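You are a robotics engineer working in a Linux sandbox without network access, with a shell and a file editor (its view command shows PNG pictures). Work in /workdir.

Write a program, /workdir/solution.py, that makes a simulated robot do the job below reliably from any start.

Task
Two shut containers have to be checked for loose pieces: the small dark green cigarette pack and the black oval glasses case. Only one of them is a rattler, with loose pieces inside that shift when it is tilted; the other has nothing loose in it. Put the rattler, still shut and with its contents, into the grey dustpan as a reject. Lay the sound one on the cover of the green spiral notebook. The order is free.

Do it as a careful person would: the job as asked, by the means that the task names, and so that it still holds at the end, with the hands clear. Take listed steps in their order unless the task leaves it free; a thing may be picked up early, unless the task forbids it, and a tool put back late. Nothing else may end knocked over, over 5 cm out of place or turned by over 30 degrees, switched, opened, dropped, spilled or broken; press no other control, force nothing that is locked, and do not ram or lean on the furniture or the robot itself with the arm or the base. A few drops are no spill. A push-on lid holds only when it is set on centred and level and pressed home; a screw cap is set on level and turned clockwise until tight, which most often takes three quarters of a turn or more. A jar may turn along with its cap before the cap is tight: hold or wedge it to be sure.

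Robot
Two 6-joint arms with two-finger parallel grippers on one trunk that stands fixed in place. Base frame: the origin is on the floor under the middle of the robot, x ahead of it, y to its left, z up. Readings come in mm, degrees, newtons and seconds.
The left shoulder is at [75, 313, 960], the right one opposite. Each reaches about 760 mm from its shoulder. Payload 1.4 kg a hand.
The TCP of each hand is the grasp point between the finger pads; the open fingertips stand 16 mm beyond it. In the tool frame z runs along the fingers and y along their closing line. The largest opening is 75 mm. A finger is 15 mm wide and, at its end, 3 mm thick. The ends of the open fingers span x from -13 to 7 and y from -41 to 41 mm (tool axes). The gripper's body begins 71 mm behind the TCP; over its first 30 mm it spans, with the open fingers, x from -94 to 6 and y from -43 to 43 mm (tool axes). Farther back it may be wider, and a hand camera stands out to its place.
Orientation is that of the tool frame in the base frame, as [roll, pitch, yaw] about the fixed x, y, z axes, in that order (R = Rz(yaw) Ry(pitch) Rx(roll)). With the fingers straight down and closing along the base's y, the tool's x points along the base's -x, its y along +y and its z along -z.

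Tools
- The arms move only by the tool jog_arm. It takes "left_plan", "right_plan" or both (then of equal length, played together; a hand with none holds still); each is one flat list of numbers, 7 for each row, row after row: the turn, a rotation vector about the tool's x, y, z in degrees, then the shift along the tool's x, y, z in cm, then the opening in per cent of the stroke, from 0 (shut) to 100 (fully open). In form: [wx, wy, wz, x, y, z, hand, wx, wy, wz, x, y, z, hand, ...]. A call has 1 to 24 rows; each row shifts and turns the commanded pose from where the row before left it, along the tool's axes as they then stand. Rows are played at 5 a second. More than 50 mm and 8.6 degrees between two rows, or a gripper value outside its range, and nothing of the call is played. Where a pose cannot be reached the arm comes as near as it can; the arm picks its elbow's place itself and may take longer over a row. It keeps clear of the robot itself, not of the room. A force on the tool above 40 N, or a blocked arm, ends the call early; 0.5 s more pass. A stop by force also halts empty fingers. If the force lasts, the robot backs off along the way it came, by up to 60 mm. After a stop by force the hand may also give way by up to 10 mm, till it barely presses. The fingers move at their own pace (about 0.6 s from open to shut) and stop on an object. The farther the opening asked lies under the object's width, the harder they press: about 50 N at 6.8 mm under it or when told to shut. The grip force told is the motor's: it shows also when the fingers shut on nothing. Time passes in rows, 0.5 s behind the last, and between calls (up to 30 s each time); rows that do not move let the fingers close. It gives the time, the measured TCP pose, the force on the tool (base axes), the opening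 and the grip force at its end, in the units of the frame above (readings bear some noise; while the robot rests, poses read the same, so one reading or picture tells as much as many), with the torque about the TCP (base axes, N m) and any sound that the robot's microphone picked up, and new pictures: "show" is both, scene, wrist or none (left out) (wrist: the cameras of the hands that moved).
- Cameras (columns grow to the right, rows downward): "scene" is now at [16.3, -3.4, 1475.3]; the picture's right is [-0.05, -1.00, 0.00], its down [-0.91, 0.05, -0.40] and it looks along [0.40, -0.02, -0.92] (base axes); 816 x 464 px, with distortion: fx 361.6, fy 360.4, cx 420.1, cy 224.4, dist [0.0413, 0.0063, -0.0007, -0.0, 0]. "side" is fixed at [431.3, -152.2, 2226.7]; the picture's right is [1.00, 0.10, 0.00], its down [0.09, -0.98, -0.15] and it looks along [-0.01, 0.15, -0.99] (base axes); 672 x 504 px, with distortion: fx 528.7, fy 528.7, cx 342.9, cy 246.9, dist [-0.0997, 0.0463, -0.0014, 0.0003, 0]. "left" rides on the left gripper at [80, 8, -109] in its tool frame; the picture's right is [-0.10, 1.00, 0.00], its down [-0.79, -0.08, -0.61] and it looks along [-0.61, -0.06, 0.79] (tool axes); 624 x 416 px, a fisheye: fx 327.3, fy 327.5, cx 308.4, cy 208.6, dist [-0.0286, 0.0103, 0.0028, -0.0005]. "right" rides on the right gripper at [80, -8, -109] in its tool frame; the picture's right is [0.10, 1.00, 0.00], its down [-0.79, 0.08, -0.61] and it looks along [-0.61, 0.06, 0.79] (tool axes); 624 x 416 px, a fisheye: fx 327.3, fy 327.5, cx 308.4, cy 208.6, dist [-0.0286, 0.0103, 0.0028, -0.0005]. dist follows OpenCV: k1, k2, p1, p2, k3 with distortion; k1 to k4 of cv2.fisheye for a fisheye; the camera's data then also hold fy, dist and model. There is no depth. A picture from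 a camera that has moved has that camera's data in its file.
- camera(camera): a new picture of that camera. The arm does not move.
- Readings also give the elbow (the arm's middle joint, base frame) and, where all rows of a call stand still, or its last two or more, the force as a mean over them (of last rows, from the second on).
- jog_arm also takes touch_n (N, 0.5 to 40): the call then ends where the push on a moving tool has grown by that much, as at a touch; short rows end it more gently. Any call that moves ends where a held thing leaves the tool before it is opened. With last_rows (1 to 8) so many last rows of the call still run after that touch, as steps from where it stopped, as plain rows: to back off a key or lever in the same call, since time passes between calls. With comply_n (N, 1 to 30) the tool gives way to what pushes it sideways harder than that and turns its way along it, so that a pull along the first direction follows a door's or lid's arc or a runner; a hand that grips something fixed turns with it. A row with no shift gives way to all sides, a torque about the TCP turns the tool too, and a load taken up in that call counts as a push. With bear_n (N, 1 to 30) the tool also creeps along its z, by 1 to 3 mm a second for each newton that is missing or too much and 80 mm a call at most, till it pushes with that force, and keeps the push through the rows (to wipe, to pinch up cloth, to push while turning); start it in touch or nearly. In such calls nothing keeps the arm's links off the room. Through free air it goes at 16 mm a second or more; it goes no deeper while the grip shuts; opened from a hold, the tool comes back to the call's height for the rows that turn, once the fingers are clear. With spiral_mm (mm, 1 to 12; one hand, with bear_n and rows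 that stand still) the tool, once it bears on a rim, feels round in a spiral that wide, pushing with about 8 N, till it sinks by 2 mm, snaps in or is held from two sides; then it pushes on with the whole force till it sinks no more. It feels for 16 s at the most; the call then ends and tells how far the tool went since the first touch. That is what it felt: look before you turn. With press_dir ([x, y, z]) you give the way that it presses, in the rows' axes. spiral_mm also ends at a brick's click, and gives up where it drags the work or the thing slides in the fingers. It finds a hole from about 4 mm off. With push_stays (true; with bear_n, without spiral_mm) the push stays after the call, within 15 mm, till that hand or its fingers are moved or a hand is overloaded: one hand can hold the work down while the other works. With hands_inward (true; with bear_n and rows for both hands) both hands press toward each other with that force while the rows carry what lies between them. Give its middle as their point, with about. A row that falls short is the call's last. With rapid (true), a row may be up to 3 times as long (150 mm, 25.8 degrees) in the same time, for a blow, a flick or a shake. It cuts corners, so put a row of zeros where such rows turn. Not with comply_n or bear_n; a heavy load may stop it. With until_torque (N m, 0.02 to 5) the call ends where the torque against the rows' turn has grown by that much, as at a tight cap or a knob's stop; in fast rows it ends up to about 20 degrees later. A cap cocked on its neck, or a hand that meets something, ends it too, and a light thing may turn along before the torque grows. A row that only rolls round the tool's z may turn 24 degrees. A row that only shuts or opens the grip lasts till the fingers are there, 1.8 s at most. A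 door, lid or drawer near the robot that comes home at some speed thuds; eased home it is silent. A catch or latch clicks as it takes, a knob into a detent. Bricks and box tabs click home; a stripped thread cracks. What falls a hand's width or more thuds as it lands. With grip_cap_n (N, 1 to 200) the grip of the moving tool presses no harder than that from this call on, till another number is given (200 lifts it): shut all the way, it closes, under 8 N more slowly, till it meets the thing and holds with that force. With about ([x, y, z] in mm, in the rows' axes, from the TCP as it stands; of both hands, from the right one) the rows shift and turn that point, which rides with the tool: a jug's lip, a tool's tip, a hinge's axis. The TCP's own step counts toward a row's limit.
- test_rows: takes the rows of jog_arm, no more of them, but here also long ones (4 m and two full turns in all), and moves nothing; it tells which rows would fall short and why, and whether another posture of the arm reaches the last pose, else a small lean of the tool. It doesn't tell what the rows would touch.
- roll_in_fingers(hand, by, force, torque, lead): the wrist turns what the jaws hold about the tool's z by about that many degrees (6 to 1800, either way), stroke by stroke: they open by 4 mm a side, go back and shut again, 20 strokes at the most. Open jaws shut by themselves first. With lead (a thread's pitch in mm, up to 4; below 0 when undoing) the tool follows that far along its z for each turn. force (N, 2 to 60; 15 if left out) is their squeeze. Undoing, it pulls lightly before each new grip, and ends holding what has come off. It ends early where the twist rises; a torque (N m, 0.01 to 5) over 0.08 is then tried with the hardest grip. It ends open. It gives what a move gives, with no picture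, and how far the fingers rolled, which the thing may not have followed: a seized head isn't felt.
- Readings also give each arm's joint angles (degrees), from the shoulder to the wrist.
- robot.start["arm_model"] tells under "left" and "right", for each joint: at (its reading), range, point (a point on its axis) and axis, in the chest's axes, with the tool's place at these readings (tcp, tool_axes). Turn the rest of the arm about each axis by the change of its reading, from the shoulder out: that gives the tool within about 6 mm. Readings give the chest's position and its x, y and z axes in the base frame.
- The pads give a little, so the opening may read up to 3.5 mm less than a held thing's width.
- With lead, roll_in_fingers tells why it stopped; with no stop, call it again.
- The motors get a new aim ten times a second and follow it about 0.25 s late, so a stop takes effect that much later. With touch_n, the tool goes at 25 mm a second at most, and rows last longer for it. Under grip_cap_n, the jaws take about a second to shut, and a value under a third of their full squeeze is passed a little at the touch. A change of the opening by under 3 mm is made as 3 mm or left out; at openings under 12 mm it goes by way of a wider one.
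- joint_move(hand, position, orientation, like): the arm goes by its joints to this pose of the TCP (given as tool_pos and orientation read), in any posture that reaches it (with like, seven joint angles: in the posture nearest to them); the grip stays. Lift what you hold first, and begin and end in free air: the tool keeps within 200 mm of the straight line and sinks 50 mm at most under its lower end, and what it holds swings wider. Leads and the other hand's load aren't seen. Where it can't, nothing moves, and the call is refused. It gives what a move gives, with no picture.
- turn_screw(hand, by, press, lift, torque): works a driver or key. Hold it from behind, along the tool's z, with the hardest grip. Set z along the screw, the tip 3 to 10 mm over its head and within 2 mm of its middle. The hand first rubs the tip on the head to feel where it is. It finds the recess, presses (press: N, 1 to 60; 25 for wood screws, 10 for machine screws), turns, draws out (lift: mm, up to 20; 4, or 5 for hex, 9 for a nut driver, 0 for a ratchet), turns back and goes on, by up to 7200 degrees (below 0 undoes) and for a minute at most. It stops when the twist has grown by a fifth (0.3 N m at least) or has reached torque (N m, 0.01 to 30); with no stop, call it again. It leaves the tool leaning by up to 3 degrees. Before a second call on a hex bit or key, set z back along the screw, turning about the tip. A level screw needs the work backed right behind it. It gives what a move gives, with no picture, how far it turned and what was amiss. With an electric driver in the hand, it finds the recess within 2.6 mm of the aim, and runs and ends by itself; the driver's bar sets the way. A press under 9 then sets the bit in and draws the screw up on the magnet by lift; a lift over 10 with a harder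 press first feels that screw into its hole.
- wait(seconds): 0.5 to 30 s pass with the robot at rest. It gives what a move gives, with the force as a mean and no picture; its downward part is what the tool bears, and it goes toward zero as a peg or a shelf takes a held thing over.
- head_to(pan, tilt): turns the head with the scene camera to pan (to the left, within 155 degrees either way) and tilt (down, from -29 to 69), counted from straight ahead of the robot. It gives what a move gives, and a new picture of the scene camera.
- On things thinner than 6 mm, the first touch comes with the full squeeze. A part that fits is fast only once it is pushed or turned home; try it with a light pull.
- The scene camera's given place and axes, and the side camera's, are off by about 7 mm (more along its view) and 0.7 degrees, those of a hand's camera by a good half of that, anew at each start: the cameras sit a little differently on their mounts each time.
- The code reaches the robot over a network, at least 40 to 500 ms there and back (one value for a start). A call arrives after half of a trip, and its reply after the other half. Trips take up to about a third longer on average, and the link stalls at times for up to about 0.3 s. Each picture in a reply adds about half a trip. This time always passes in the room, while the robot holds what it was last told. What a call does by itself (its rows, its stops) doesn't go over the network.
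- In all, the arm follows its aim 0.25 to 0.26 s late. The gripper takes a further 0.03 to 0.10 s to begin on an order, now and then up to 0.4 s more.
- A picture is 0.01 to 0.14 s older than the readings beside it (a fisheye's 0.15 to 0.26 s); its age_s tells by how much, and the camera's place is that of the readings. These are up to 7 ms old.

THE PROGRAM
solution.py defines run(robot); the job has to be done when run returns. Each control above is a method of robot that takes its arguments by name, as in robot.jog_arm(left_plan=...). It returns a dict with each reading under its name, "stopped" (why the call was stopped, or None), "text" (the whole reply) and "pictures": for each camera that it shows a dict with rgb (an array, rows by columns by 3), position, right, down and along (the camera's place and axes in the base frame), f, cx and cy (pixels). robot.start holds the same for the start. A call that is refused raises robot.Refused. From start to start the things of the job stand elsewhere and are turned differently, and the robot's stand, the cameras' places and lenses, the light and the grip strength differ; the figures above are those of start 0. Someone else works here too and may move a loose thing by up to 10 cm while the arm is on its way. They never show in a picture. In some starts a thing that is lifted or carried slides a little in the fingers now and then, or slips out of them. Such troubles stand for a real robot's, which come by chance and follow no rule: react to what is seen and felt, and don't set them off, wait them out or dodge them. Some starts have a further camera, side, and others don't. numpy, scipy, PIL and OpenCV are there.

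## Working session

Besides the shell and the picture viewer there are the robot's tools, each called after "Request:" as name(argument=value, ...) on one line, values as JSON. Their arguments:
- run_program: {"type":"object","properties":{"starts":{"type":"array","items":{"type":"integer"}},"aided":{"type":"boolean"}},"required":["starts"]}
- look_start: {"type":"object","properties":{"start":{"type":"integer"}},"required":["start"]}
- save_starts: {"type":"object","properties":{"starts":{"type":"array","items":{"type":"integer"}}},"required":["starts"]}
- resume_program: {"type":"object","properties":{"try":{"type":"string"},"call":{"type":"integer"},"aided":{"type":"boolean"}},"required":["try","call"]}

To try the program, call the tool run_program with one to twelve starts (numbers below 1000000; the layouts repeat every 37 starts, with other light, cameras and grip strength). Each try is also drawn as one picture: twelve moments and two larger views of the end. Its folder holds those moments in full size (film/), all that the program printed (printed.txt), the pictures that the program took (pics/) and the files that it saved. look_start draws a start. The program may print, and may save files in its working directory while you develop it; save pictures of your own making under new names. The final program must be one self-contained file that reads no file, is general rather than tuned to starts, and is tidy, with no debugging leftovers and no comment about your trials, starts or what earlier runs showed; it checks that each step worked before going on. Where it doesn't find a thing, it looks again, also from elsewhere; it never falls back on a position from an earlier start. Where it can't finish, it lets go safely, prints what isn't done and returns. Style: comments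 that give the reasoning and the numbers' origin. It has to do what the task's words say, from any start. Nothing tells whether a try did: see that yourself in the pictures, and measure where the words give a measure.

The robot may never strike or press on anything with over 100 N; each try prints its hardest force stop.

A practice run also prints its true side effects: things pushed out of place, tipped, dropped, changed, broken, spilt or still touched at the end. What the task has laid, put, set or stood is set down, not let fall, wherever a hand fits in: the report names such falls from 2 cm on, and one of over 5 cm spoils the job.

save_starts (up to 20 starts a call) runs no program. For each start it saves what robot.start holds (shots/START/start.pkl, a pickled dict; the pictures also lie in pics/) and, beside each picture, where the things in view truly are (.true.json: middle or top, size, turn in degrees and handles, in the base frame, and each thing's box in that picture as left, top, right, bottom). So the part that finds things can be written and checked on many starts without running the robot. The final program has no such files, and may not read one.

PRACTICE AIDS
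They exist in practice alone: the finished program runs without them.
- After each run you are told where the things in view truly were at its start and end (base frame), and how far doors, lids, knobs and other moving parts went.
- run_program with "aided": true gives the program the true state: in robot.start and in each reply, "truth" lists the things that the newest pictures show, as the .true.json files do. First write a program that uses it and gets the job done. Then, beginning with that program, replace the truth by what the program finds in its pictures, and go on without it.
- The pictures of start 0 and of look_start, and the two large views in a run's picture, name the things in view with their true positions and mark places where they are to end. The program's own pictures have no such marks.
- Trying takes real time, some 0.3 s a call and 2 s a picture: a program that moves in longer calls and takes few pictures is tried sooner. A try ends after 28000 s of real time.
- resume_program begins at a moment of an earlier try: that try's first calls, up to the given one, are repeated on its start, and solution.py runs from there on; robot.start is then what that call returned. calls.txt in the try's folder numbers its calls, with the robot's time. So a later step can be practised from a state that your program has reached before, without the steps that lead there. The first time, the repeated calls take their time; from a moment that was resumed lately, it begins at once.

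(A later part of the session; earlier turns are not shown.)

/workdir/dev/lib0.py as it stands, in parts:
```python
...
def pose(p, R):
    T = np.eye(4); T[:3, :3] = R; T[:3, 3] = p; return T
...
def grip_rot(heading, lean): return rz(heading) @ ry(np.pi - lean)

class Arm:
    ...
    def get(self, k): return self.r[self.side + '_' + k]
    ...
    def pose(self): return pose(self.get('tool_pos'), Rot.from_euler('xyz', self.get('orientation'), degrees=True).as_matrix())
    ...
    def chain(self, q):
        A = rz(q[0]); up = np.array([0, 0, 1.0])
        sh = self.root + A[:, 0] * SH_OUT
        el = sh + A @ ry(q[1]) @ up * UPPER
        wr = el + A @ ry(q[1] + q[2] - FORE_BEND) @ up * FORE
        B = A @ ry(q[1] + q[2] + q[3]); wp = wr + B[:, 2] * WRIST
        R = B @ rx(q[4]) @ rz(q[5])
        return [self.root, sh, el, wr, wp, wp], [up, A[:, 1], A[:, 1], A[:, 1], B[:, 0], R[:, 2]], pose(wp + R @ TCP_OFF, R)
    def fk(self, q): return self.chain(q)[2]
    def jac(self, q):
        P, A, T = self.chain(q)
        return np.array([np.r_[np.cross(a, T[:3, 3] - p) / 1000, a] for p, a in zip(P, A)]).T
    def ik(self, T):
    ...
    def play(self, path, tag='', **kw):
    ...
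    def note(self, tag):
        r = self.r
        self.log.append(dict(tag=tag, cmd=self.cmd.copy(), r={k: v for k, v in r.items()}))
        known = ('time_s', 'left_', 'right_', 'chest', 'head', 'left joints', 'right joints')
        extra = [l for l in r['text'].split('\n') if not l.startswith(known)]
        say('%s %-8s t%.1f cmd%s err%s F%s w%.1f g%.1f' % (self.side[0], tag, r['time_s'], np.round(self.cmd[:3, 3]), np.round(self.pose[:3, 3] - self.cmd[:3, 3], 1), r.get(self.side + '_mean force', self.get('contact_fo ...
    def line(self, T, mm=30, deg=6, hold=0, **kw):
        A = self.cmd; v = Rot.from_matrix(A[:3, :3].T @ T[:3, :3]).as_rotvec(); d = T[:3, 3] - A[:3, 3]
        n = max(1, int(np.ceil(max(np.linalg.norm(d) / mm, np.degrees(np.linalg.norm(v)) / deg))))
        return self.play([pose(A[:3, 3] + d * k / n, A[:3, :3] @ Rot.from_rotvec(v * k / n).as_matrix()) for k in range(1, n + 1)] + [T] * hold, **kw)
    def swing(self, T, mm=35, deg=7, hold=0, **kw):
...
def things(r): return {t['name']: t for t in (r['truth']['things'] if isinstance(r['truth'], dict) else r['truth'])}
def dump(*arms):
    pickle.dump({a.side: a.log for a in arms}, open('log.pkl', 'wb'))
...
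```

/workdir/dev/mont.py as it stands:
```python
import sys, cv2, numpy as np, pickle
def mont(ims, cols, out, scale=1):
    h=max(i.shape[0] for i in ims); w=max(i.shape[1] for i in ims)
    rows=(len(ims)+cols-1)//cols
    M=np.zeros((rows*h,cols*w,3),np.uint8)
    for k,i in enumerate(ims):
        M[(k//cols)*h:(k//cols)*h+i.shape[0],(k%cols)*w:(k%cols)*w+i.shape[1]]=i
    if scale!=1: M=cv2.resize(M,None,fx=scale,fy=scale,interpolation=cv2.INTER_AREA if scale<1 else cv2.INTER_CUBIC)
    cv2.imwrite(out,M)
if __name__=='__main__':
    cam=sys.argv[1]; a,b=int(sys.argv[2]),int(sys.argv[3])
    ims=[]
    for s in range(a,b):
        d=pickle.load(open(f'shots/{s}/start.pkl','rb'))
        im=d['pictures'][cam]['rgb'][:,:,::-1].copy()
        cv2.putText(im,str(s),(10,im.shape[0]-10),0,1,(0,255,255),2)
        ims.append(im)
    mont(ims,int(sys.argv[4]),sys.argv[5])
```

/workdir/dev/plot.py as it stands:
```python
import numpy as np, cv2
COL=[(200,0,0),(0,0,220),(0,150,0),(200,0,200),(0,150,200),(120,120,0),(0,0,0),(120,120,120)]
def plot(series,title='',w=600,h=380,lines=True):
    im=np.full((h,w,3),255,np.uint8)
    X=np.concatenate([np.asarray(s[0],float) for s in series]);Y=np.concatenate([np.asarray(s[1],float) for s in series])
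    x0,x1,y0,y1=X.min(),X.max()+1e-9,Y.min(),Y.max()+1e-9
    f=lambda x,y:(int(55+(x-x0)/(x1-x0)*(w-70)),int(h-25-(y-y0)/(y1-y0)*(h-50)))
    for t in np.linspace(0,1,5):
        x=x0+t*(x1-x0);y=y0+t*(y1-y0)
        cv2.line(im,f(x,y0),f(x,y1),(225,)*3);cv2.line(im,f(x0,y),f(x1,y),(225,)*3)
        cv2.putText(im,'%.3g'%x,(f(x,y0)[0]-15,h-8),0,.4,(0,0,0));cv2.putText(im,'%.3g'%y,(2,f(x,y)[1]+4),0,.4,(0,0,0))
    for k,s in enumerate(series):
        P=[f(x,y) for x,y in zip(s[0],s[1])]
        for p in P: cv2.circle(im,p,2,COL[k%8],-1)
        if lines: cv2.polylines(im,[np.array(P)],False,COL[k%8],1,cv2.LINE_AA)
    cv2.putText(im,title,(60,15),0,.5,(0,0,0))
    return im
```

Request:
look_start(start=16)

```text
time_s: 0.0
left_tool_pos: [316.7, 234.7, 997.4]
left_orientation: [-179.8, -0.1, -179.9]
left_contact_force: [0.0, 0.4, 0.1]
left_moment: [-0.04, 0.03, 0.01]
left_width: 75.0
left_grasp_force: 0.0
left_joint angles: [12.1, 7.8, 0.0, 92.2, 80.0, 89.8, 12.2]
left_elbow: [114.9, 287.9, 1222.0]
right_tool_pos: [267.1, -58.5, 997.9]
right_orientation: [-180.0, 0.3, -179.8]
right_contact_force: [0.0, -1.2, 0.3]
right_moment: [0.03, -0.01, -0.03]
right_width: 75.0
right_grasp_force: 0.1
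right_joint angles: [44.0, 16.9, 0.0, 81.0, 81.9, 90.2, 43.8]
right_elbow: [130.1, -233.0, 1213.0]
chest position: [-0.0, 0.2, 959.8]
chest axes: [[1.0, -0.0002, 0.0], [0.0002, 1.0, 0.0], [0.0, 0.0, 1.0]]
head pan, tilt: [14.1, 54.0]
pictures: runs/011_start16/pics/000_scene.png, runs/011_start16/pics/000_right.png, runs/011_start16/pics/000_left.png, runs/011_start16/pics/000_side.png
```

Request:
look_start(start=49)

```text
time_s: 0.0
left_tool_pos: [215.9, 510.3, 997.1]
left_orientation: [179.4, -0.1, -179.9]
left_contact_force: [0.2, 0.9, -0.4]
left_moment: [0.0, 0.04, 0.01]
left_width: 75.1
left_grasp_force: 0.1
left_joint angles: [-46.2, 3.6, 0.0, 97.0, 79.0, 90.5, -46.1]
left_elbow: [85.0, 326.2, 1223.0]
right_tool_pos: [272.6, -15.8, 998.8]
right_orientation: [179.5, 0.3, -179.9]
right_contact_force: [-0.5, 0.5, 0.9]
right_moment: [-0.02, 0.01, -0.01]
right_width: 75.1
right_grasp_force: 0.0
right_joint angles: [47.9, 25.0, 0.0, 69.6, 84.9, 89.9, 47.8]
right_elbow: [148.1, -201.9, 1199.0]
chest position: [-0.0, -0.0, 959.8]
chest axes: [[1.0, 0.0, 0.0], [0.0, 1.0, 0.0], [0.0, 0.0, 1.0]]
head pan, tilt: [-4.2, 59.4]
pictures: runs/012_start49/pics/000_scene.png, runs/012_start49/pics/000_right.png, runs/012_start49/pics/000_left.png, runs/012_start49/pics/000_side.png
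```

Request:
look_start(start=1003)

```text
time_s: 0.0
left_tool_pos: [233.5, 499.1, 997.2]
left_orientation: [179.5, -0.1, -179.9]
left_contact_force: [0.7, -0.2, 0.4]
left_moment: [0.03, 0.0, -0.01]
left_width: 74.9
left_grasp_force: 0.1
left_joint angles: [-42.2, 4.8, 0.0, 95.7, 79.3, 90.5, -42.1]
left_elbow: [91.0, 327.9, 1223.0]
right_tool_pos: [261.3, -80.3, 1021.3]
right_orientation: [-179.9, 0.3, -179.8]
right_contact_force: [-1.1, 0.6, -0.1]
right_moment: [-0.03, 0.01, 0.0]
right_width: 74.9
right_grasp_force: 0.0
right_joint angles: [42.0, 13.2, 0.0, 80.3, 86.3, 90.2, 41.8]
right_elbow: [119.9, -246.1, 1217.1]
chest position: [-0.2, -0.0, 959.8]
chest axes: [[1.0, 0.0, 0.0], [0.0, 1.0, 0.0], [0.0, 0.0, 1.0]]
head pan, tilt: [-11.9, 68.6]
pictures: runs/013_start1003/pics/000_scene.png, runs/013_start1003/pics/000_right.png, runs/013_start1003/pics/000_left.png, runs/013_start1003/pics/000_side.png
```

Request:
look_start(start=77777)

```text
time_s: 0.0
left_tool_pos: [227.4, 497.9, 1029.2]
left_orientation: [179.2, -0.2, -179.7]
left_contact_force: [-0.4, 0.6, 0.1]
left_moment: [0.02, 0.04, 0.01]
left_width: 75.0
left_grasp_force: 0.1
left_joint angles: [-42.7, 4.3, 0.0, 88.9, 86.4, 90.7, -42.4]
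left_elbow: [88.9, 327.1, 1222.8]
right_tool_pos: [267.8, -55.3, 997.7]
right_orientation: [-179.8, 0.4, -179.7]
right_contact_force: [0.0, 0.4, -0.4]
right_moment: [0.0, -0.01, 0.01]
right_width: 75.0
right_grasp_force: 0.1
right_joint angles: [44.4, 17.6, 0.0, 80.1, 82.2, 90.4, 44.1]
right_elbow: [130.9, -229.8, 1212.0]
chest position: [-0.0, 0.0, 959.9]
chest axes: [[1.0, 0.0, 0.0], [0.0, 1.0, 0.0], [0.0, 0.0, 1.0]]
head pan, tilt: [-4.2, 57.0]
pictures: runs/014_start77777/pics/000_scene.png, runs/014_start77777/pics/000_right.png, runs/014_start77777/pics/000_left.png, runs/014_start77777/pics/000_side.png
```

Request:
look_start(start=23)

```text
time_s: 0.0
left_tool_pos: [263.2, 461.7, 996.8]
left_orientation: [179.4, -0.2, -179.8]
left_contact_force: [0.0, 0.5, 0.0]
left_moment: [0.02, -0.02, 0.02]
left_width: 74.9
left_grasp_force: 0.0
left_joint angles: [-32.8, 5.0, 0.0, 95.6, 79.3, 90.6, -32.6]
left_elbow: [95.9, 323.1, 1222.9]
right_tool_pos: [293.1, -157.0, 997.8]
right_orientation: [179.7, -0.1, -179.9]
right_contact_force: [-0.3, 0.2, 0.2]
right_moment: [0.03, 0.01, -0.04]
right_width: 74.9
right_grasp_force: 0.1
right_joint angles: [27.1, 8.7, 0.0, 91.2, 80.1, 89.7, 27.0]
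right_elbow: [113.0, -273.1, 1220.8]
chest position: [0.0, -0.0, 959.9]
chest axes: [[1.0, 0.0, 0.0], [0.0, 1.0, 0.0], [0.0, 0.0, 1.0]]
head pan, tilt: [-18.6, 68.8]
pictures: runs/015_start23/pics/000_scene.png, runs/015_start23/pics/000_right.png, runs/015_start23/pics/000_left.png, runs/015_start23/pics/000_side.png
```

```bash
cd /workdir; python3 - <<'E'
import sys,glob; sys.path.insert(0,'dev')
from mont import *
mont([cv2.imread(f)[:330] for f in sorted(glob.glob('runs/01[0-5]*/pics/000_scene.png'))],2,'dev/m1.png')
E
```

```text
(no output)
```

View /workdir/dev/m1.png

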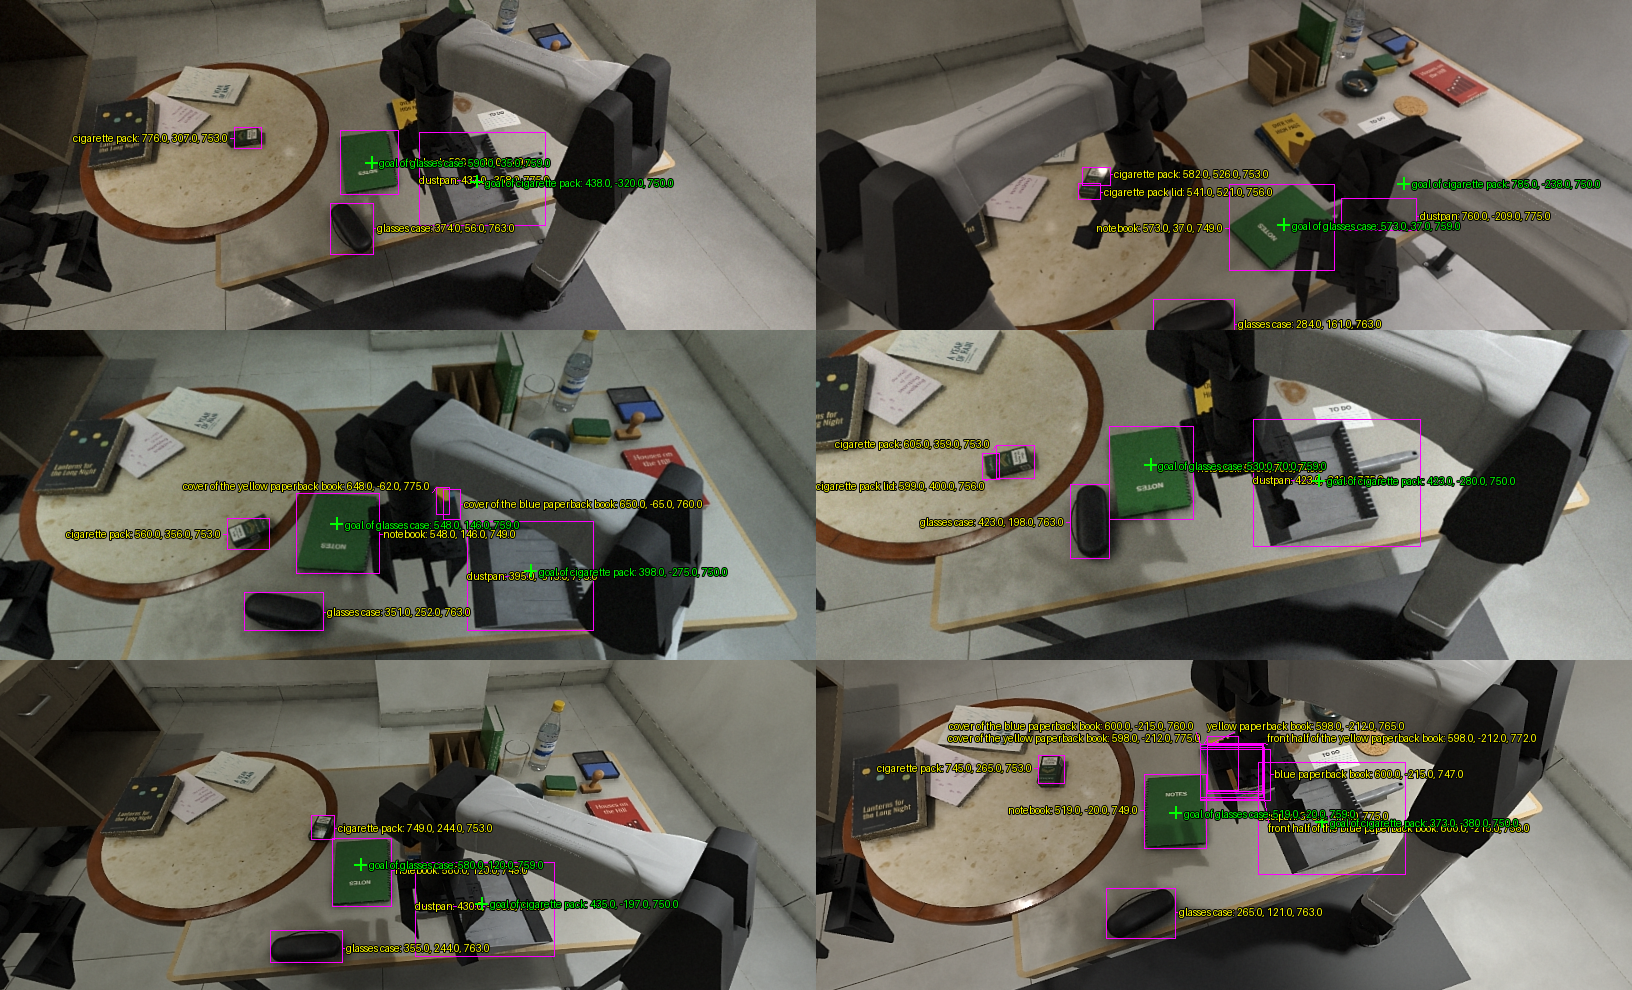

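```bash
cd /workdir
cat > dev/e7.py <<'E'
def run(robot):
    L = Arm(robot, 'left'); L.grip = 0
    try:
        H = pose([400, 300, 950], grip_rot(0, np.radians(20))); L.cmd = H
        q0 = np.radians([-30, 25, 100, 55, 10, 90]); L.swing(L.fk(q0), hold=2, tag='turn')
        for cap in (8, 3, 1):
            L.line(L.cmd, hold=4, grip_cap_n=cap, tag='cap%d' % cap)
            for rep in range(2):
                for a in (70, -80):
                    q = q0.copy(); q[4] += np.radians(a)
                    L.swing(L.fk(q), hold=2, tag='t')
                    L.swing(L.fk(q0), hold=3, tag='P%d_%d_0' % (cap, a), show='wrist')
                    robot.wait(seconds=8)
                    L.line(L.cmd, tag='P%d_%d_1' % (cap, a), show='wrist')
    finally:
        dump(L)
E
cat dev/lib0.py dev/e7.py > solution.py
```

```text
(no output)
```

Request:
resume_program(try="005_start12", call=19, aided=true)

```text
start 12: the program ran to its end; ended at 247 s after 52 calls; force stops 0; side effects: cigarette pack is still touched; picture: runs/016_start12/film.png
truly, at the start (base frame, mm): cigarette pack middle [560.0, 356.0, 753.0], turned -155.0 degrees; dustpan middle [395.0, -313.0, 775.0], turned 85.0 degrees; glasses case middle [351.0, 252.0, 763.0], turned -106.0 degrees; notebook middle [548.0, 146.0, 749.0], turned 81.0 degrees; cover of the yellow paperback book middle [648.0, -62.0, 775.0], turned to -0.0 degrees (shut 0.0, open 180.0); front half of the yellow paperback book middle [648.0, -62.0, 772.0], turned to -0.0 degrees (shut 0.0, open 180.0); yellow paperback book middle [648.0, -62.0, 765.0], turned -94.0 degrees; cover of the blue paperback book middle [650.0, -65.0, 760.0], turned to -0.0 degrees (shut 0.0, open 180.0)
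truly, at the end (base frame, mm): cigarette pack middle [387.0, 135.0, 846.0], turned 150.0 degrees; dustpan middle [395.0, -313.0, 775.0], turned 85.0 degrees; glasses case middle [351.0, 252.0, 763.0], turned -106.0 degrees; notebook middle [548.0, 146.0, 749.0], turned 81.0 degrees; cigarette pack lid middle [366.0, 98.0, 848.0], turned to 0.0 degrees (shut 0.0, open 150.0); cover of the yellow paperback book middle [648.0, -62.0, 775.0], turned to -0.0 degrees (shut 0.0, open 180.0); front half of the yellow paperback book middle [648.0, -62.0, 772.0], turned to -0.0 degrees (shut 0.0, open 180.0); yellow paperback book middle [648.0, -62.0, 765.0], turned -94.0 degrees; cover of the blue paperback book middle [650.0, -65.0, 760.0], turned to -0.0 degrees (shut 0.0, open 180.0); front half of the blue paperback book middle [650.0, -65.0, 756.0], turned to -0.0 degrees (shut 0.0, open 180.0); blue paperback book middle [650.0, -65.0, 747.0], turned -86.0 degrees
truly, parts that move: cover of the yellow paperback book turns from 0 (shut) to 180 (open) degrees: -0 at the start, -0 to -0 on the way, -0 at the end; front half of the yellow paperback book turns from 0 (shut) to 180 (open) degrees: -0 at the start, -0 to -0 on the way, -0 at the end; cover of the blue paperback book turns from 0 (shut) to 180 (open) degrees: -0 at the start, -0 to -0 on the way, -0 at the end; cigarette pack lid turns from 0 (shut) to 150 (open) degrees: 0 at the start, 0 to 0.1 on the way, 0 at the end; front half of the blue paperback book turns from 0 (shut) to 180 (open) degrees: -0 at the start, -0 to -0 on the way, -0 at the end
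```

```bash
cd /workdir; cat > dev/a4.py <<'E'
import sys,glob; sys.path.insert(0,'dev')
from lib0 import *
from mont import mont
run=sorted(glob.glob('runs/*'))[-1]
log=pickle.load(open(f'{run}/log.pkl','rb'))['left']
P=[e for e in log if e['tag'].startswith('P')]
g=lambda e: cv2.GaussianBlur(cv2.cvtColor(e['r']['pictures']['left']['rgb'],cv2.COLOR_RGB2GRAY).astype(np.float32),(0,0),1)
ref=g(P[0]); 
def track(a,b,box):
    x0,y0,x1,y1=box; W=np.array([[1,0,x0],[0,1,y0]],np.float32)
    try: c,W=cv2.findTransformECC(a[y0:y1,x0:x1].copy(),b,W,cv2.MOTION_TRANSLATION,(3,100,1e-7),None,1)
    except cv2.error: return np.array([np.nan]*2)
    return W[:,2]-[x0,y0]
for e in P:
    b=g(e); t=things(e['r']).get('cigarette pack',{})
    print(e['tag'],e['r']['left_width'],e['r']['left_grasp_force'],np.round(track(ref,b,(240,135,340,170)),2),np.round(track(ref,b,(262,208,345,255)),2),'body',np.round(track(ref,b,(230,325,400,370)),2),t.get('tilt'))
mont([e['r']['pictures']['left']['rgb'][:,:,::-1] for e in (P[0],P[-1])],2,'dev/m1.png')
E
python3 dev/a4.py
```

```text
P8_70_0 46.0 6.5 [0. 0.] [0. 0.] body [0. 0.] 0
P8_70_1 46.0 6.6 [-0.01 -0.01] [ 0.02 -0.02] body [ 0.09 -0.01] 0
P8_-80_0 46.0 6.8 [ 0.01 -0.01] [-0.01  0.02] body [-1.96  0.47] 0
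P8_-80_1 46.0 6.0 [ 0.01 -0.04] [-0.01 -0.01] body [-1.84  0.44] 0
P8_70_0 46.0 6.4 [ 0.02 -0.08] [-0.02 -0.04] body [ 0.63 -0.16] 1
P8_70_1 46.0 5.7 [ 0.03 -0.09] [-0.02 -0.05] body [ 0.51 -0.15] 1
P8_-80_0 46.0 6.5 [ 0.01 -0.07] [-0.02 -0.01] body [-2.46  0.47] 0
P8_-80_1 46.0 6.3 [ 0.02 -0.09] [-0.02 -0.01] body [-2.45  0.5 ] 0
P3_70_0 46.0 5.7 [ 0.05 -0.1 ] [ 0.04 -0.07] body [-1.08  0.24] 0
P3_70_1 46.0 6.4 [ 0.04 -0.14] [ 0.05 -0.07] body [-1.15  0.27] 0
P3_-80_0 46.0 7.1 [ 0.07 -0.13] [ 0.01 -0.02] body [-5.68  0.6 ] 0
P3_-80_1 46.0 6.7 [ 0.08 -0.13] [ 0.01 -0.04] body [-5.45  0.6 ] 0
P3_70_0 46.0 5.8 [ 0.08 -0.16] [ 0.01 -0.12] body [-3.03  0.4 ] 0
P3_70_1 46.0 6.2 [ 0.07 -0.2 ] [ 0.02 -0.12] body [-3.17  0.41] 0
P3_-80_0 46.0 6.0 [ 0.1  -0.16] [ 0.05 -0.07] body [-8.08  0.67] 0
P3_-80_1 46.0 6.2 [ 0.08 -0.17] [ 0.04 -0.09] body [-7.73  0.68] 0
P1_70_0 46.0 5.9 [ 0.1  -0.21] [ 0.07 -0.16] body [-5.45  0.49] 1
P1_70_1 46.0 5.4 [ 0.1  -0.23] [ 0.1  -0.14] body [-6.99  0.6 ] 1
P1_-80_0 46.0 6.1 [ 0.12 -0.2 ] [ 0.02 -0.12] body [-6.53  0.61] 0
P1_-80_1 46.0 5.8 [ 0.1  -0.22] [ 0.05 -0.12] body [-6.88  0.63] 0
P1_70_0 46.0 5.9 [ 0.12 -0.23] [ 0.06 -0.18] body [-3.71  0.44] 0
P1_70_1 46.0 5.8 [ 0.14 -0.24] [ 0.04 -0.19] body [-3.19  0.4 ] 0
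P1_-80_0 46.0 5.5 [ 0.13 -0.24] [ 0.03 -0.15] body [-6.67  0.64] 0
P1_-80_1 46.0 5.6 [ 0.15 -0.24] [ 0.06 -0.18] body [-6.48  0.57] 0
```

View /workdir/dev/m1.png

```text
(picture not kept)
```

```bash
cd /workdir; ls runs
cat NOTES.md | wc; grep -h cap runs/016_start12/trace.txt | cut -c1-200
```

```text
003_start0
004_start17
004_start9
005_start12
005_start4
006_start12
007_start12
008_start12
009_start12
010_start1
011_start16
012_start49
013_start1003
014_start77777
015_start23
016_start12
     16     409    2326
l cap8     t43.0 cmd[385. 129. 862.] err[1.7 1.5 2.2] F[-2.91, 2.18, -0.18] w46.0 g6.4 
l cap3     t109.7 cmd[385. 129. 862.] err[ 1.5  1.5 -1.3] F[-1.08, 0.41, -0.02] w46.0 g6.5 
l cap1     t176.6 cmd[385. 129. 862.] err[-0.4  2.  -6.3] F[1.07, -0.49, -0.63] w46.0 g5.8 
```

```bash
cd /workdir; cat > dev/e8.py <<'E'
def run(robot):
    L = Arm(robot, 'left'); L.grip = 0
    try:
        H = pose([400, 300, 950], grip_rot(0, np.radians(20))); L.cmd = H
        q0 = np.radians([0, 10, 105, 55, 0, 90]); L.swing(L.fk(q0), hold=2, tag='turn')
        def at(q, j, a):
            q = q.copy(); q[j] += np.radians(a); return L.fk(q)
        for rep in range(3):
            for a in (70, -70):
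                L.swing(at(q0, 4, a), hold=1, tag='t')
                L.swing(L.fk(q0), tag='t')
                for j, q in ((4, q0), (3, q0 - np.radians([0, 0, 0, 0, 0, 90])), (5, q0 - np.radians([0, 0, 0, 80, 0, 0]))):
                    L.swing(L.fk(q), tag='t')
                    for k in range(8):
                        s = (-1) ** k
                        L.play([at(q, j, s * d) for d in (2, 3, 2, 1.2, .8, .4, 0, 0, 0)], tag='M %d %d %d %d' % (j, a, s, rep))
    finally:
        dump(L)
E
cat dev/lib0.py dev/e8.py > solution.py
cat > dev/a5.py <<'E'
import sys,glob; sys.path.insert(0,'dev')
from lib0 import *
from mont import mont
from plot import plot
class Rb: pass
run=sorted(glob.glob('runs/*'))[-1]
log=pickle.load(open(f'{run}/log.pkl','rb'))['left']
rb=Rb(); rb.start=log[0]['r']; A=Arm(rb,'left')
D=[]
for e in log:
    if e['tag'][0]!='M': continue
    j,a,s,rep=map(int,e['tag'].split()[1:]); A.r=e['r']; qc=A.ik(e['cmd'])
    q=A.q; J=A.jac(q)[:3]*1000
    dq=np.linalg.lstsq(np.vstack([J/0.03,np.eye(6)/np.radians(.03)]),np.r_[(A.pose[:3,3]-A.fk(q)[:3,3])/0.03,np.zeros(6)],rcond=None)[0]
    D.append([j,a,s,rep,np.degrees(q[j]-qc[j]),np.degrees(q[j]+dq[j]-qc[j]),np.dot(A.get('moment'),A.chain(q)[1][j]),(A.jac(q).T@np.r_[A.get('mean force'),0,0,0])[j]])
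D=np.array(D); ims=[]
for j in (3,4,5):
    for col,nm in ((5,'q'),(6,'moment')):
        S=[]
        for s in (1,-1):
            for a in (70,-70):
                m=(D[:,0]==j)&(D[:,1]==a)&(D[:,2]==s); S.append((np.nonzero(m)[0],D[m,col]))
                print(j,nm,s,a,'%.3f +- %.3f'%(D[m,col].mean(),D[m,col].std()))
        if col==5: ims.append(plot(S,f'{j} {nm}',lines=False))
mont(ims,3,'dev/m1.png')
E
```

```text
(no output)
```

Request:
resume_program(try="005_start12", call=19)

```text
start 12: the program ran to its end; ended at 475 s after 175 calls; force stops 0; side effects: cigarette pack is still touched; picture: runs/017_start12/film.png
truly, at the start (base frame, mm): cigarette pack middle [560.0, 356.0, 753.0], turned -155.0 degrees; dustpan middle [395.0, -313.0, 775.0], turned 85.0 degrees; glasses case middle [351.0, 252.0, 763.0], turned -106.0 degrees; notebook middle [548.0, 146.0, 749.0], turned 81.0 degrees; cover of the yellow paperback book middle [648.0, -62.0, 775.0], turned to -0.0 degrees (shut 0.0, open 180.0); front half of the yellow paperback book middle [648.0, -62.0, 772.0], turned to -0.0 degrees (shut 0.0, open 180.0); yellow paperback book middle [648.0, -62.0, 765.0], turned -94.0 degrees; cover of the blue paperback book middle [650.0, -65.0, 760.0], turned to -0.0 degrees (shut 0.0, open 180.0)
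truly, at the end (base frame, mm): cigarette pack middle [628.0, 351.0, 1156.0], turned 143.0 degrees; dustpan middle [395.0, -313.0, 775.0], turned 85.0 degrees; glasses case middle [351.0, 252.0, 763.0], turned -106.0 degrees; notebook middle [548.0, 146.0, 749.0], turned 81.0 degrees; cigarette pack lid middle [633.0, 310.0, 1155.0], turned to 0.0 degrees (shut 0.0, open 150.0)
truly, parts that move: cover of the yellow paperback book turns from 0 (shut) to 180 (open) degrees: -0 at the start, -0 to -0 on the way, -0 at the end; front half of the yellow paperback book turns from 0 (shut) to 180 (open) degrees: -0 at the start, -0 to -0 on the way, -0 at the end; cover of the blue paperback book turns from 0 (shut) to 180 (open) degrees: -0 at the start, -0 to -0 on the way, -0 at the end; cigarette pack lid turns from 0 (shut) to 150 (open) degrees: 0 at the start, 0 to 0.1 on the way, 0 at the end; front half of the blue paperback book turns from 0 (shut) to 180 (open) degrees: -0 at the start, -0 to -0 on the way, -0 at the end
```

```bash
cd /workdir; python3 dev/a5.py
```

```text
3 q 1 70 0.093 +- 0.285
3 q 1 -70 -0.096 +- 0.278
3 q -1 70 -0.747 +- 0.189
3 q -1 -70 -0.883 +- 0.255
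3 moment 1 70 0.034 +- 0.024
3 moment 1 -70 0.038 +- 0.013
3 moment -1 70 -0.029 +- 0.019
3 moment -1 -70 -0.032 +- 0.020
4 q 1 70 0.510 +- 0.073
4 q 1 -70 0.499 +- 0.125
4 q -1 70 -0.239 +- 0.101
4 q -1 -70 -0.134 +- 0.095
4 moment 1 70 0.038 +- 0.018
4 moment 1 -70 0.033 +- 0.016
4 moment -1 70 -0.029 +- 0.014
4 moment -1 -70 -0.025 +- 0.023
5 q 1 70 0.325 +- 0.101
5 q 1 -70 0.408 +- 0.160
5 q -1 70 -0.251 +- 0.096
5 q -1 -70 -0.201 +- 0.141
5 moment 1 70 0.037 +- 0.014
5 moment 1 -70 0.027 +- 0.017
5 moment -1 70 -0.027 +- 0.021
5 moment -1 -70 -0.026 +- 0.022
```

View /workdir/dev/m1.png

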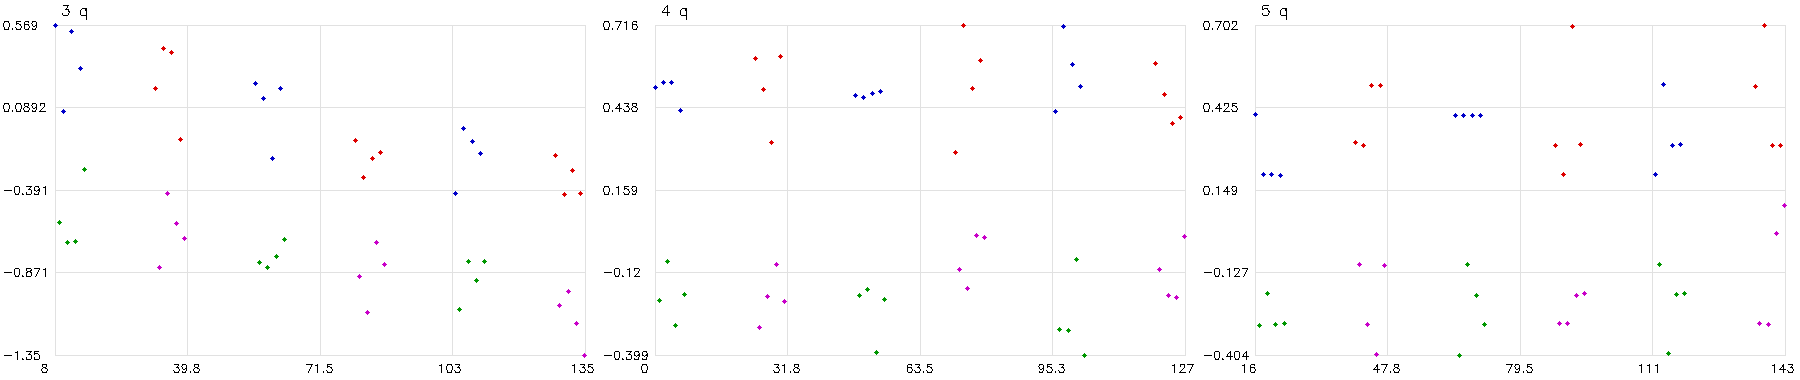

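```bash
cd /workdir
cat > dev/e9.py <<'E'
def run(robot):
    L = Arm(robot, 'left'); L.grip = 0
    t0 = time.time()
    try:
        H = pose([400, 300, 950], grip_rot(0, np.radians(20))); L.cmd = H
        q0 = np.radians([0, 10, 105, 55, 0, 90]); L.swing(L.fk(q0), hold=2, tag='turn')
        def at(q, j, a):
            q = q.copy(); q[j] += np.radians(a); return L.fk(q)
        for j, q in ((4, q0), (5, q0 - np.radians([0, 0, 0, 80, 0, 0]))):
            L.swing(L.fk(q), tag='t')
            for p, prof in enumerate([(8, 8, 0), (2, 2, 0), (8, 0, 0, 0), (20, 20, 0, 0), (8, -6, 4, -3, 2, -1.5, 1.2, -1, .8, -.6, .5, -.4, .3, -.2, 0)]):
                for k in range(10):
                    L.play([at(q, j, d) for d in prof], tag='M %d %d 1 0' % (j, p), rapid=p in (3, 4))
                    if k == 9: L.r = robot.wait(seconds=20); L.note('W %d %d 1 0' % (j, p))
        print('real s', time.time() - t0)
    finally:
        dump(L)
E
cat dev/lib0.py dev/e9.py > solution.py
cat > dev/a6.py <<'E'
import sys,glob; sys.path.insert(0,'dev')
from lib0 import *
class Rb: pass
run=sorted(glob.glob('runs/*'))[-1]
log=pickle.load(open(f'{run}/log.pkl','rb'))['left']
rb=Rb(); rb.start=log[0]['r']; A=Arm(rb,'left')
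import collections; D=collections.defaultdict(list)
for e in log:
    if e['tag'][0] not in 'MW': continue
    j,a,s,rep=map(int,e['tag'].split()[1:]); A.r=e['r']; qc=A.ik(e['cmd'])
    q=A.q; J=A.jac(q)[:3]*1000
    dq=np.linalg.lstsq(np.vstack([J/0.03,np.eye(6)/np.radians(.03)]),np.r_[(A.pose[:3,3]-A.fk(q)[:3,3])/0.03,np.zeros(6)],rcond=None)[0]
    D[j,a].append(np.degrees(q[j]+dq[j]-qc[j]))
for k,v in D.items(): print(k,np.round(v,2),'sd %.3f'%np.std(v[:-1]))
E
```

```text
(no output)
```

Request:
resume_program(try="005_start12", call=19)

```text
start 12: the program ran to its end; ended at 426 s after 113 calls; force stops 0; side effects: cigarette pack is still touched; picture: runs/018_start12/film.png
truly, at the start (base frame, mm): cigarette pack middle [560.0, 356.0, 753.0], turned -155.0 degrees; dustpan middle [395.0, -313.0, 775.0], turned 85.0 degrees; glasses case middle [351.0, 252.0, 763.0], turned -106.0 degrees; notebook middle [548.0, 146.0, 749.0], turned 81.0 degrees; cover of the yellow paperback book middle [648.0, -62.0, 775.0], turned to -0.0 degrees (shut 0.0, open 180.0); front half of the yellow paperback book middle [648.0, -62.0, 772.0], turned to -0.0 degrees (shut 0.0, open 180.0); yellow paperback book middle [648.0, -62.0, 765.0], turned -94.0 degrees; cover of the blue paperback book middle [650.0, -65.0, 760.0], turned to -0.0 degrees (shut 0.0, open 180.0)
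truly, at the end (base frame, mm): cigarette pack middle [630.0, 348.0, 1158.0], turned 140.0 degrees; dustpan middle [395.0, -313.0, 775.0], turned 85.0 degrees; glasses case middle [351.0, 252.0, 763.0], turned -106.0 degrees; notebook middle [548.0, 146.0, 749.0], turned 81.0 degrees; cigarette pack lid middle [635.0, 306.0, 1157.0], turned to 0.0 degrees (shut 0.0, open 150.0)
truly, parts that move: cover of the yellow paperback book turns from 0 (shut) to 180 (open) degrees: -0 at the start, -0 to -0 on the way, -0 at the end; front half of the yellow paperback book turns from 0 (shut) to 180 (open) degrees: -0 at the start, -0 to -0 on the way, -0 at the end; cover of the blue paperback book turns from 0 (shut) to 180 (open) degrees: -0 at the start, -0 to -0 on the way, -0 at the end; cigarette pack lid turns from 0 (shut) to 150 (open) degrees: 0 at the start, 0 to 0 on the way, 0 at the end
real s 1464.9795305728912
```

```bash
cd /workdir; python3 dev/a6.py
```

```text
(4, 0) [0.31 0.29 0.21 0.6  0.12 0.11 0.29 0.51 0.19 0.5  0.49] sd 0.161
(4, 1) [0.4  0.49 0.43 0.5  0.52 0.4  0.32 0.3  0.1  0.41 0.31] sd 0.118
(4, 2) [0.11 0.33 0.3  0.12 0.29 0.18 0.09 0.21 0.29 0.52 0.51] sd 0.125
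(4, 3) [ 0.09  0.31  0.21  0.09  0.21  0.41  0.41 -0.01  0.32  0.01 -0.02] sd 0.149
(4, 4) [-0.1  -0.    0.    0.01  0.    0.22 -0.09  0.   -0.09  0.1   0.11] sd 0.091
(5, 0) [ 0.   0.1  0.3  0.3 -0.   0.4  0.3  0.3  0.2  0.3  0.3] sd 0.134
(5, 1) [0.3 0.  0.1 0.2 0.2 0.2 0.2 0.3 0.2 0.2 0.2] sd 0.082
(5, 2) [ 0.2  0.2  0.1  0.4  0.3  0.3  0.1  0.2  0.2 -0.  -0. ] sd 0.111
(5, 3) [0.2 0.2 0.2 0.1 0.4 0.2 0.2 0.2 0.1 0.2 0.2] sd 0.078
(5, 4) [-0.1 -0.1 -0.2 -0.1 -0.1 -0.  -0.2 -0.1 -0.  -0.1 -0.1] sd 0.063
```

```bash
cd /workdir
cat > dev/e10.py <<'E'
def run(robot):
    L = Arm(robot, 'left'); t0 = time.time()
    try:
        L.cmd[2, 3] -= 2
        L.grip = 0; L.line(L.cmd, hold=6, grip_cap_n=1, tag='shut')
        L.line(pose(L.cmd[:3, 3] + [0, 0, 60], L.cmd[:3, :3]), tag='lift')
        q0 = np.radians([-10, 20, 100, 50, 0, 90]); L.swing(L.fk(q0), hold=1, tag='P0', show='wrist')
        for a in (70, -70, 70, -70):
            q = q0.copy(); q[4] += np.radians(a)
            L.swing(L.fk(q), deg=16, mm=80, rapid=True, hold=1, tag='t')
            L.swing(L.fk(q0), deg=16, mm=80, rapid=True, hold=1, tag='P%d_0' % a, show='wrist')
            L.line(L.cmd, hold=20, tag='P%d_1' % a, show='wrist')
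        print('real s', time.time() - t0)
    finally:
        dump(L)
E
cat dev/lib0.py dev/e10.py > solution.py
```

```text
(no output)
```

Request:
resume_program(try="005_start12", call=16, aided=true)

```text
start 12: the program ran to its end; ended at 75 s after 15 calls; force stops 0; side effects: cigarette pack is still touched; picture: runs/019_start12/film.png
truly, at the start (base frame, mm): cigarette pack middle [560.0, 356.0, 753.0], turned -155.0 degrees; dustpan middle [395.0, -313.0, 775.0], turned 85.0 degrees; glasses case middle [351.0, 252.0, 763.0], turned -106.0 degrees; notebook middle [548.0, 146.0, 749.0], turned 81.0 degrees; cover of the yellow paperback book middle [648.0, -62.0, 775.0], turned to -0.0 degrees (shut 0.0, open 180.0); front half of the yellow paperback book middle [648.0, -62.0, 772.0], turned to -0.0 degrees (shut 0.0, open 180.0); yellow paperback book middle [648.0, -62.0, 765.0], turned -94.0 degrees; cover of the blue paperback book middle [650.0, -65.0, 760.0], turned to -0.0 degrees (shut 0.0, open 180.0)
truly, at the end (base frame, mm): cigarette pack middle [455.0, 275.0, 889.0], turned 169.0 degrees; dustpan middle [395.0, -313.0, 775.0], turned 85.0 degrees; glasses case middle [351.0, 252.0, 763.0], turned -106.0 degrees; notebook middle [548.0, 146.0, 749.0], turned 81.0 degrees; cigarette pack lid middle [448.0, 234.0, 884.0], turned to 0.0 degrees (shut 0.0, open 150.0); cover of the yellow paperback book middle [648.0, -62.0, 775.0], turned to -0.0 degrees (shut 0.0, open 180.0); front half of the yellow paperback book middle [648.0, -62.0, 772.0], turned to -0.0 degrees (shut 0.0, open 180.0); yellow paperback book middle [648.0, -62.0, 765.0], turned -94.0 degrees; cover of the blue paperback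 book middle [650.0, -65.0, 760.0], turned to -0.0 degrees (shut 0.0, open 180.0); front half of the blue paperback book middle [650.0, -65.0, 756.0], turned to -0.0 degrees (shut 0.0, open 180.0); blue paperback book middle [650.0, -65.0, 747.0], turned -86.0 degrees
truly, parts that move: cover of the yellow paperback book turns from 0 (shut) to 180 (open) degrees: -0 at the start, -0 to -0 on the way, -0 at the end; front half of the yellow paperback book turns from 0 (shut) to 180 (open) degrees: -0 at the start, -0 to -0 on the way, -0 at the end; cover of the blue paperback book turns from 0 (shut) to 180 (open) degrees: -0 at the start, -0 to -0 on the way, -0 at the end; cigarette pack lid turns from 0 (shut) to 150 (open) degrees: -0 at the start, -0 to 0.1 on the way, 0 at the end; front half of the blue paperback book turns from 0 (shut) to 180 (open) degrees: -0 at the start, -0 to -0 on the way, -0 at the end
real s 203.52785444259644
```

```bash
cd /workdir; d=$(ls -d runs/* | tail -1); head -3 $d/trace.txt | cut -c1-200; python3 dev/a4.py
```

```text
l shut     t32.0 cmd[560. 357. 761.] err[-0.2 -1.   3.4] F[0.6, 0.31, 0.18] w46.0 g5.9 
l lift     t33.6 cmd[560. 357. 821.] err[-3.1  1.  -4.8] F[11.5, 1.2, -1.2] w46.0 g5.8 
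l P0       t36.3 cmd[456. 275. 901.] err[-2.3 -1.6 -4.3] F[-3.2, 1.5, -1.4] w46.0 g5.3 
P0 46.0 5.3 [0. 0.] [0. 0.] body [0. 0.] 13
P70_0 46.0 6.0 [ 0.01 -0.01] [ 0.07 -0.02] body [ 0.01 -0.03] 14
P70_1 46.0 5.5 [ 0.02 -0.02] [ 0.07 -0.03] body [ 0.05 -0.01] 14
P-70_0 46.0 5.4 [ 0.02 -0.03] [ 0.1  -0.02] body [ 0.04 -0.02] 14
P-70_1 46.0 5.3 [ 0.   -0.01] [ 0.1  -0.01] body [ 0.11 -0.01] 13
P70_0 46.0 5.7 [ 0.01 -0.04] [ 0.03 -0.06] body [ 0.09 -0.02] 14
P70_1 46.0 5.5 [ 0.01 -0.05] [ 0.05 -0.05] body [ 0.08 -0.02] 14
P-70_0 46.0 5.2 [ 0.03 -0.06] [0.04 0.01] body [ 0.09 -0.01] 14
P-70_1 46.0 5.9 [ 0.05 -0.06] [ 0.08 -0.06] body [ 0.19 -0.01] 13
```

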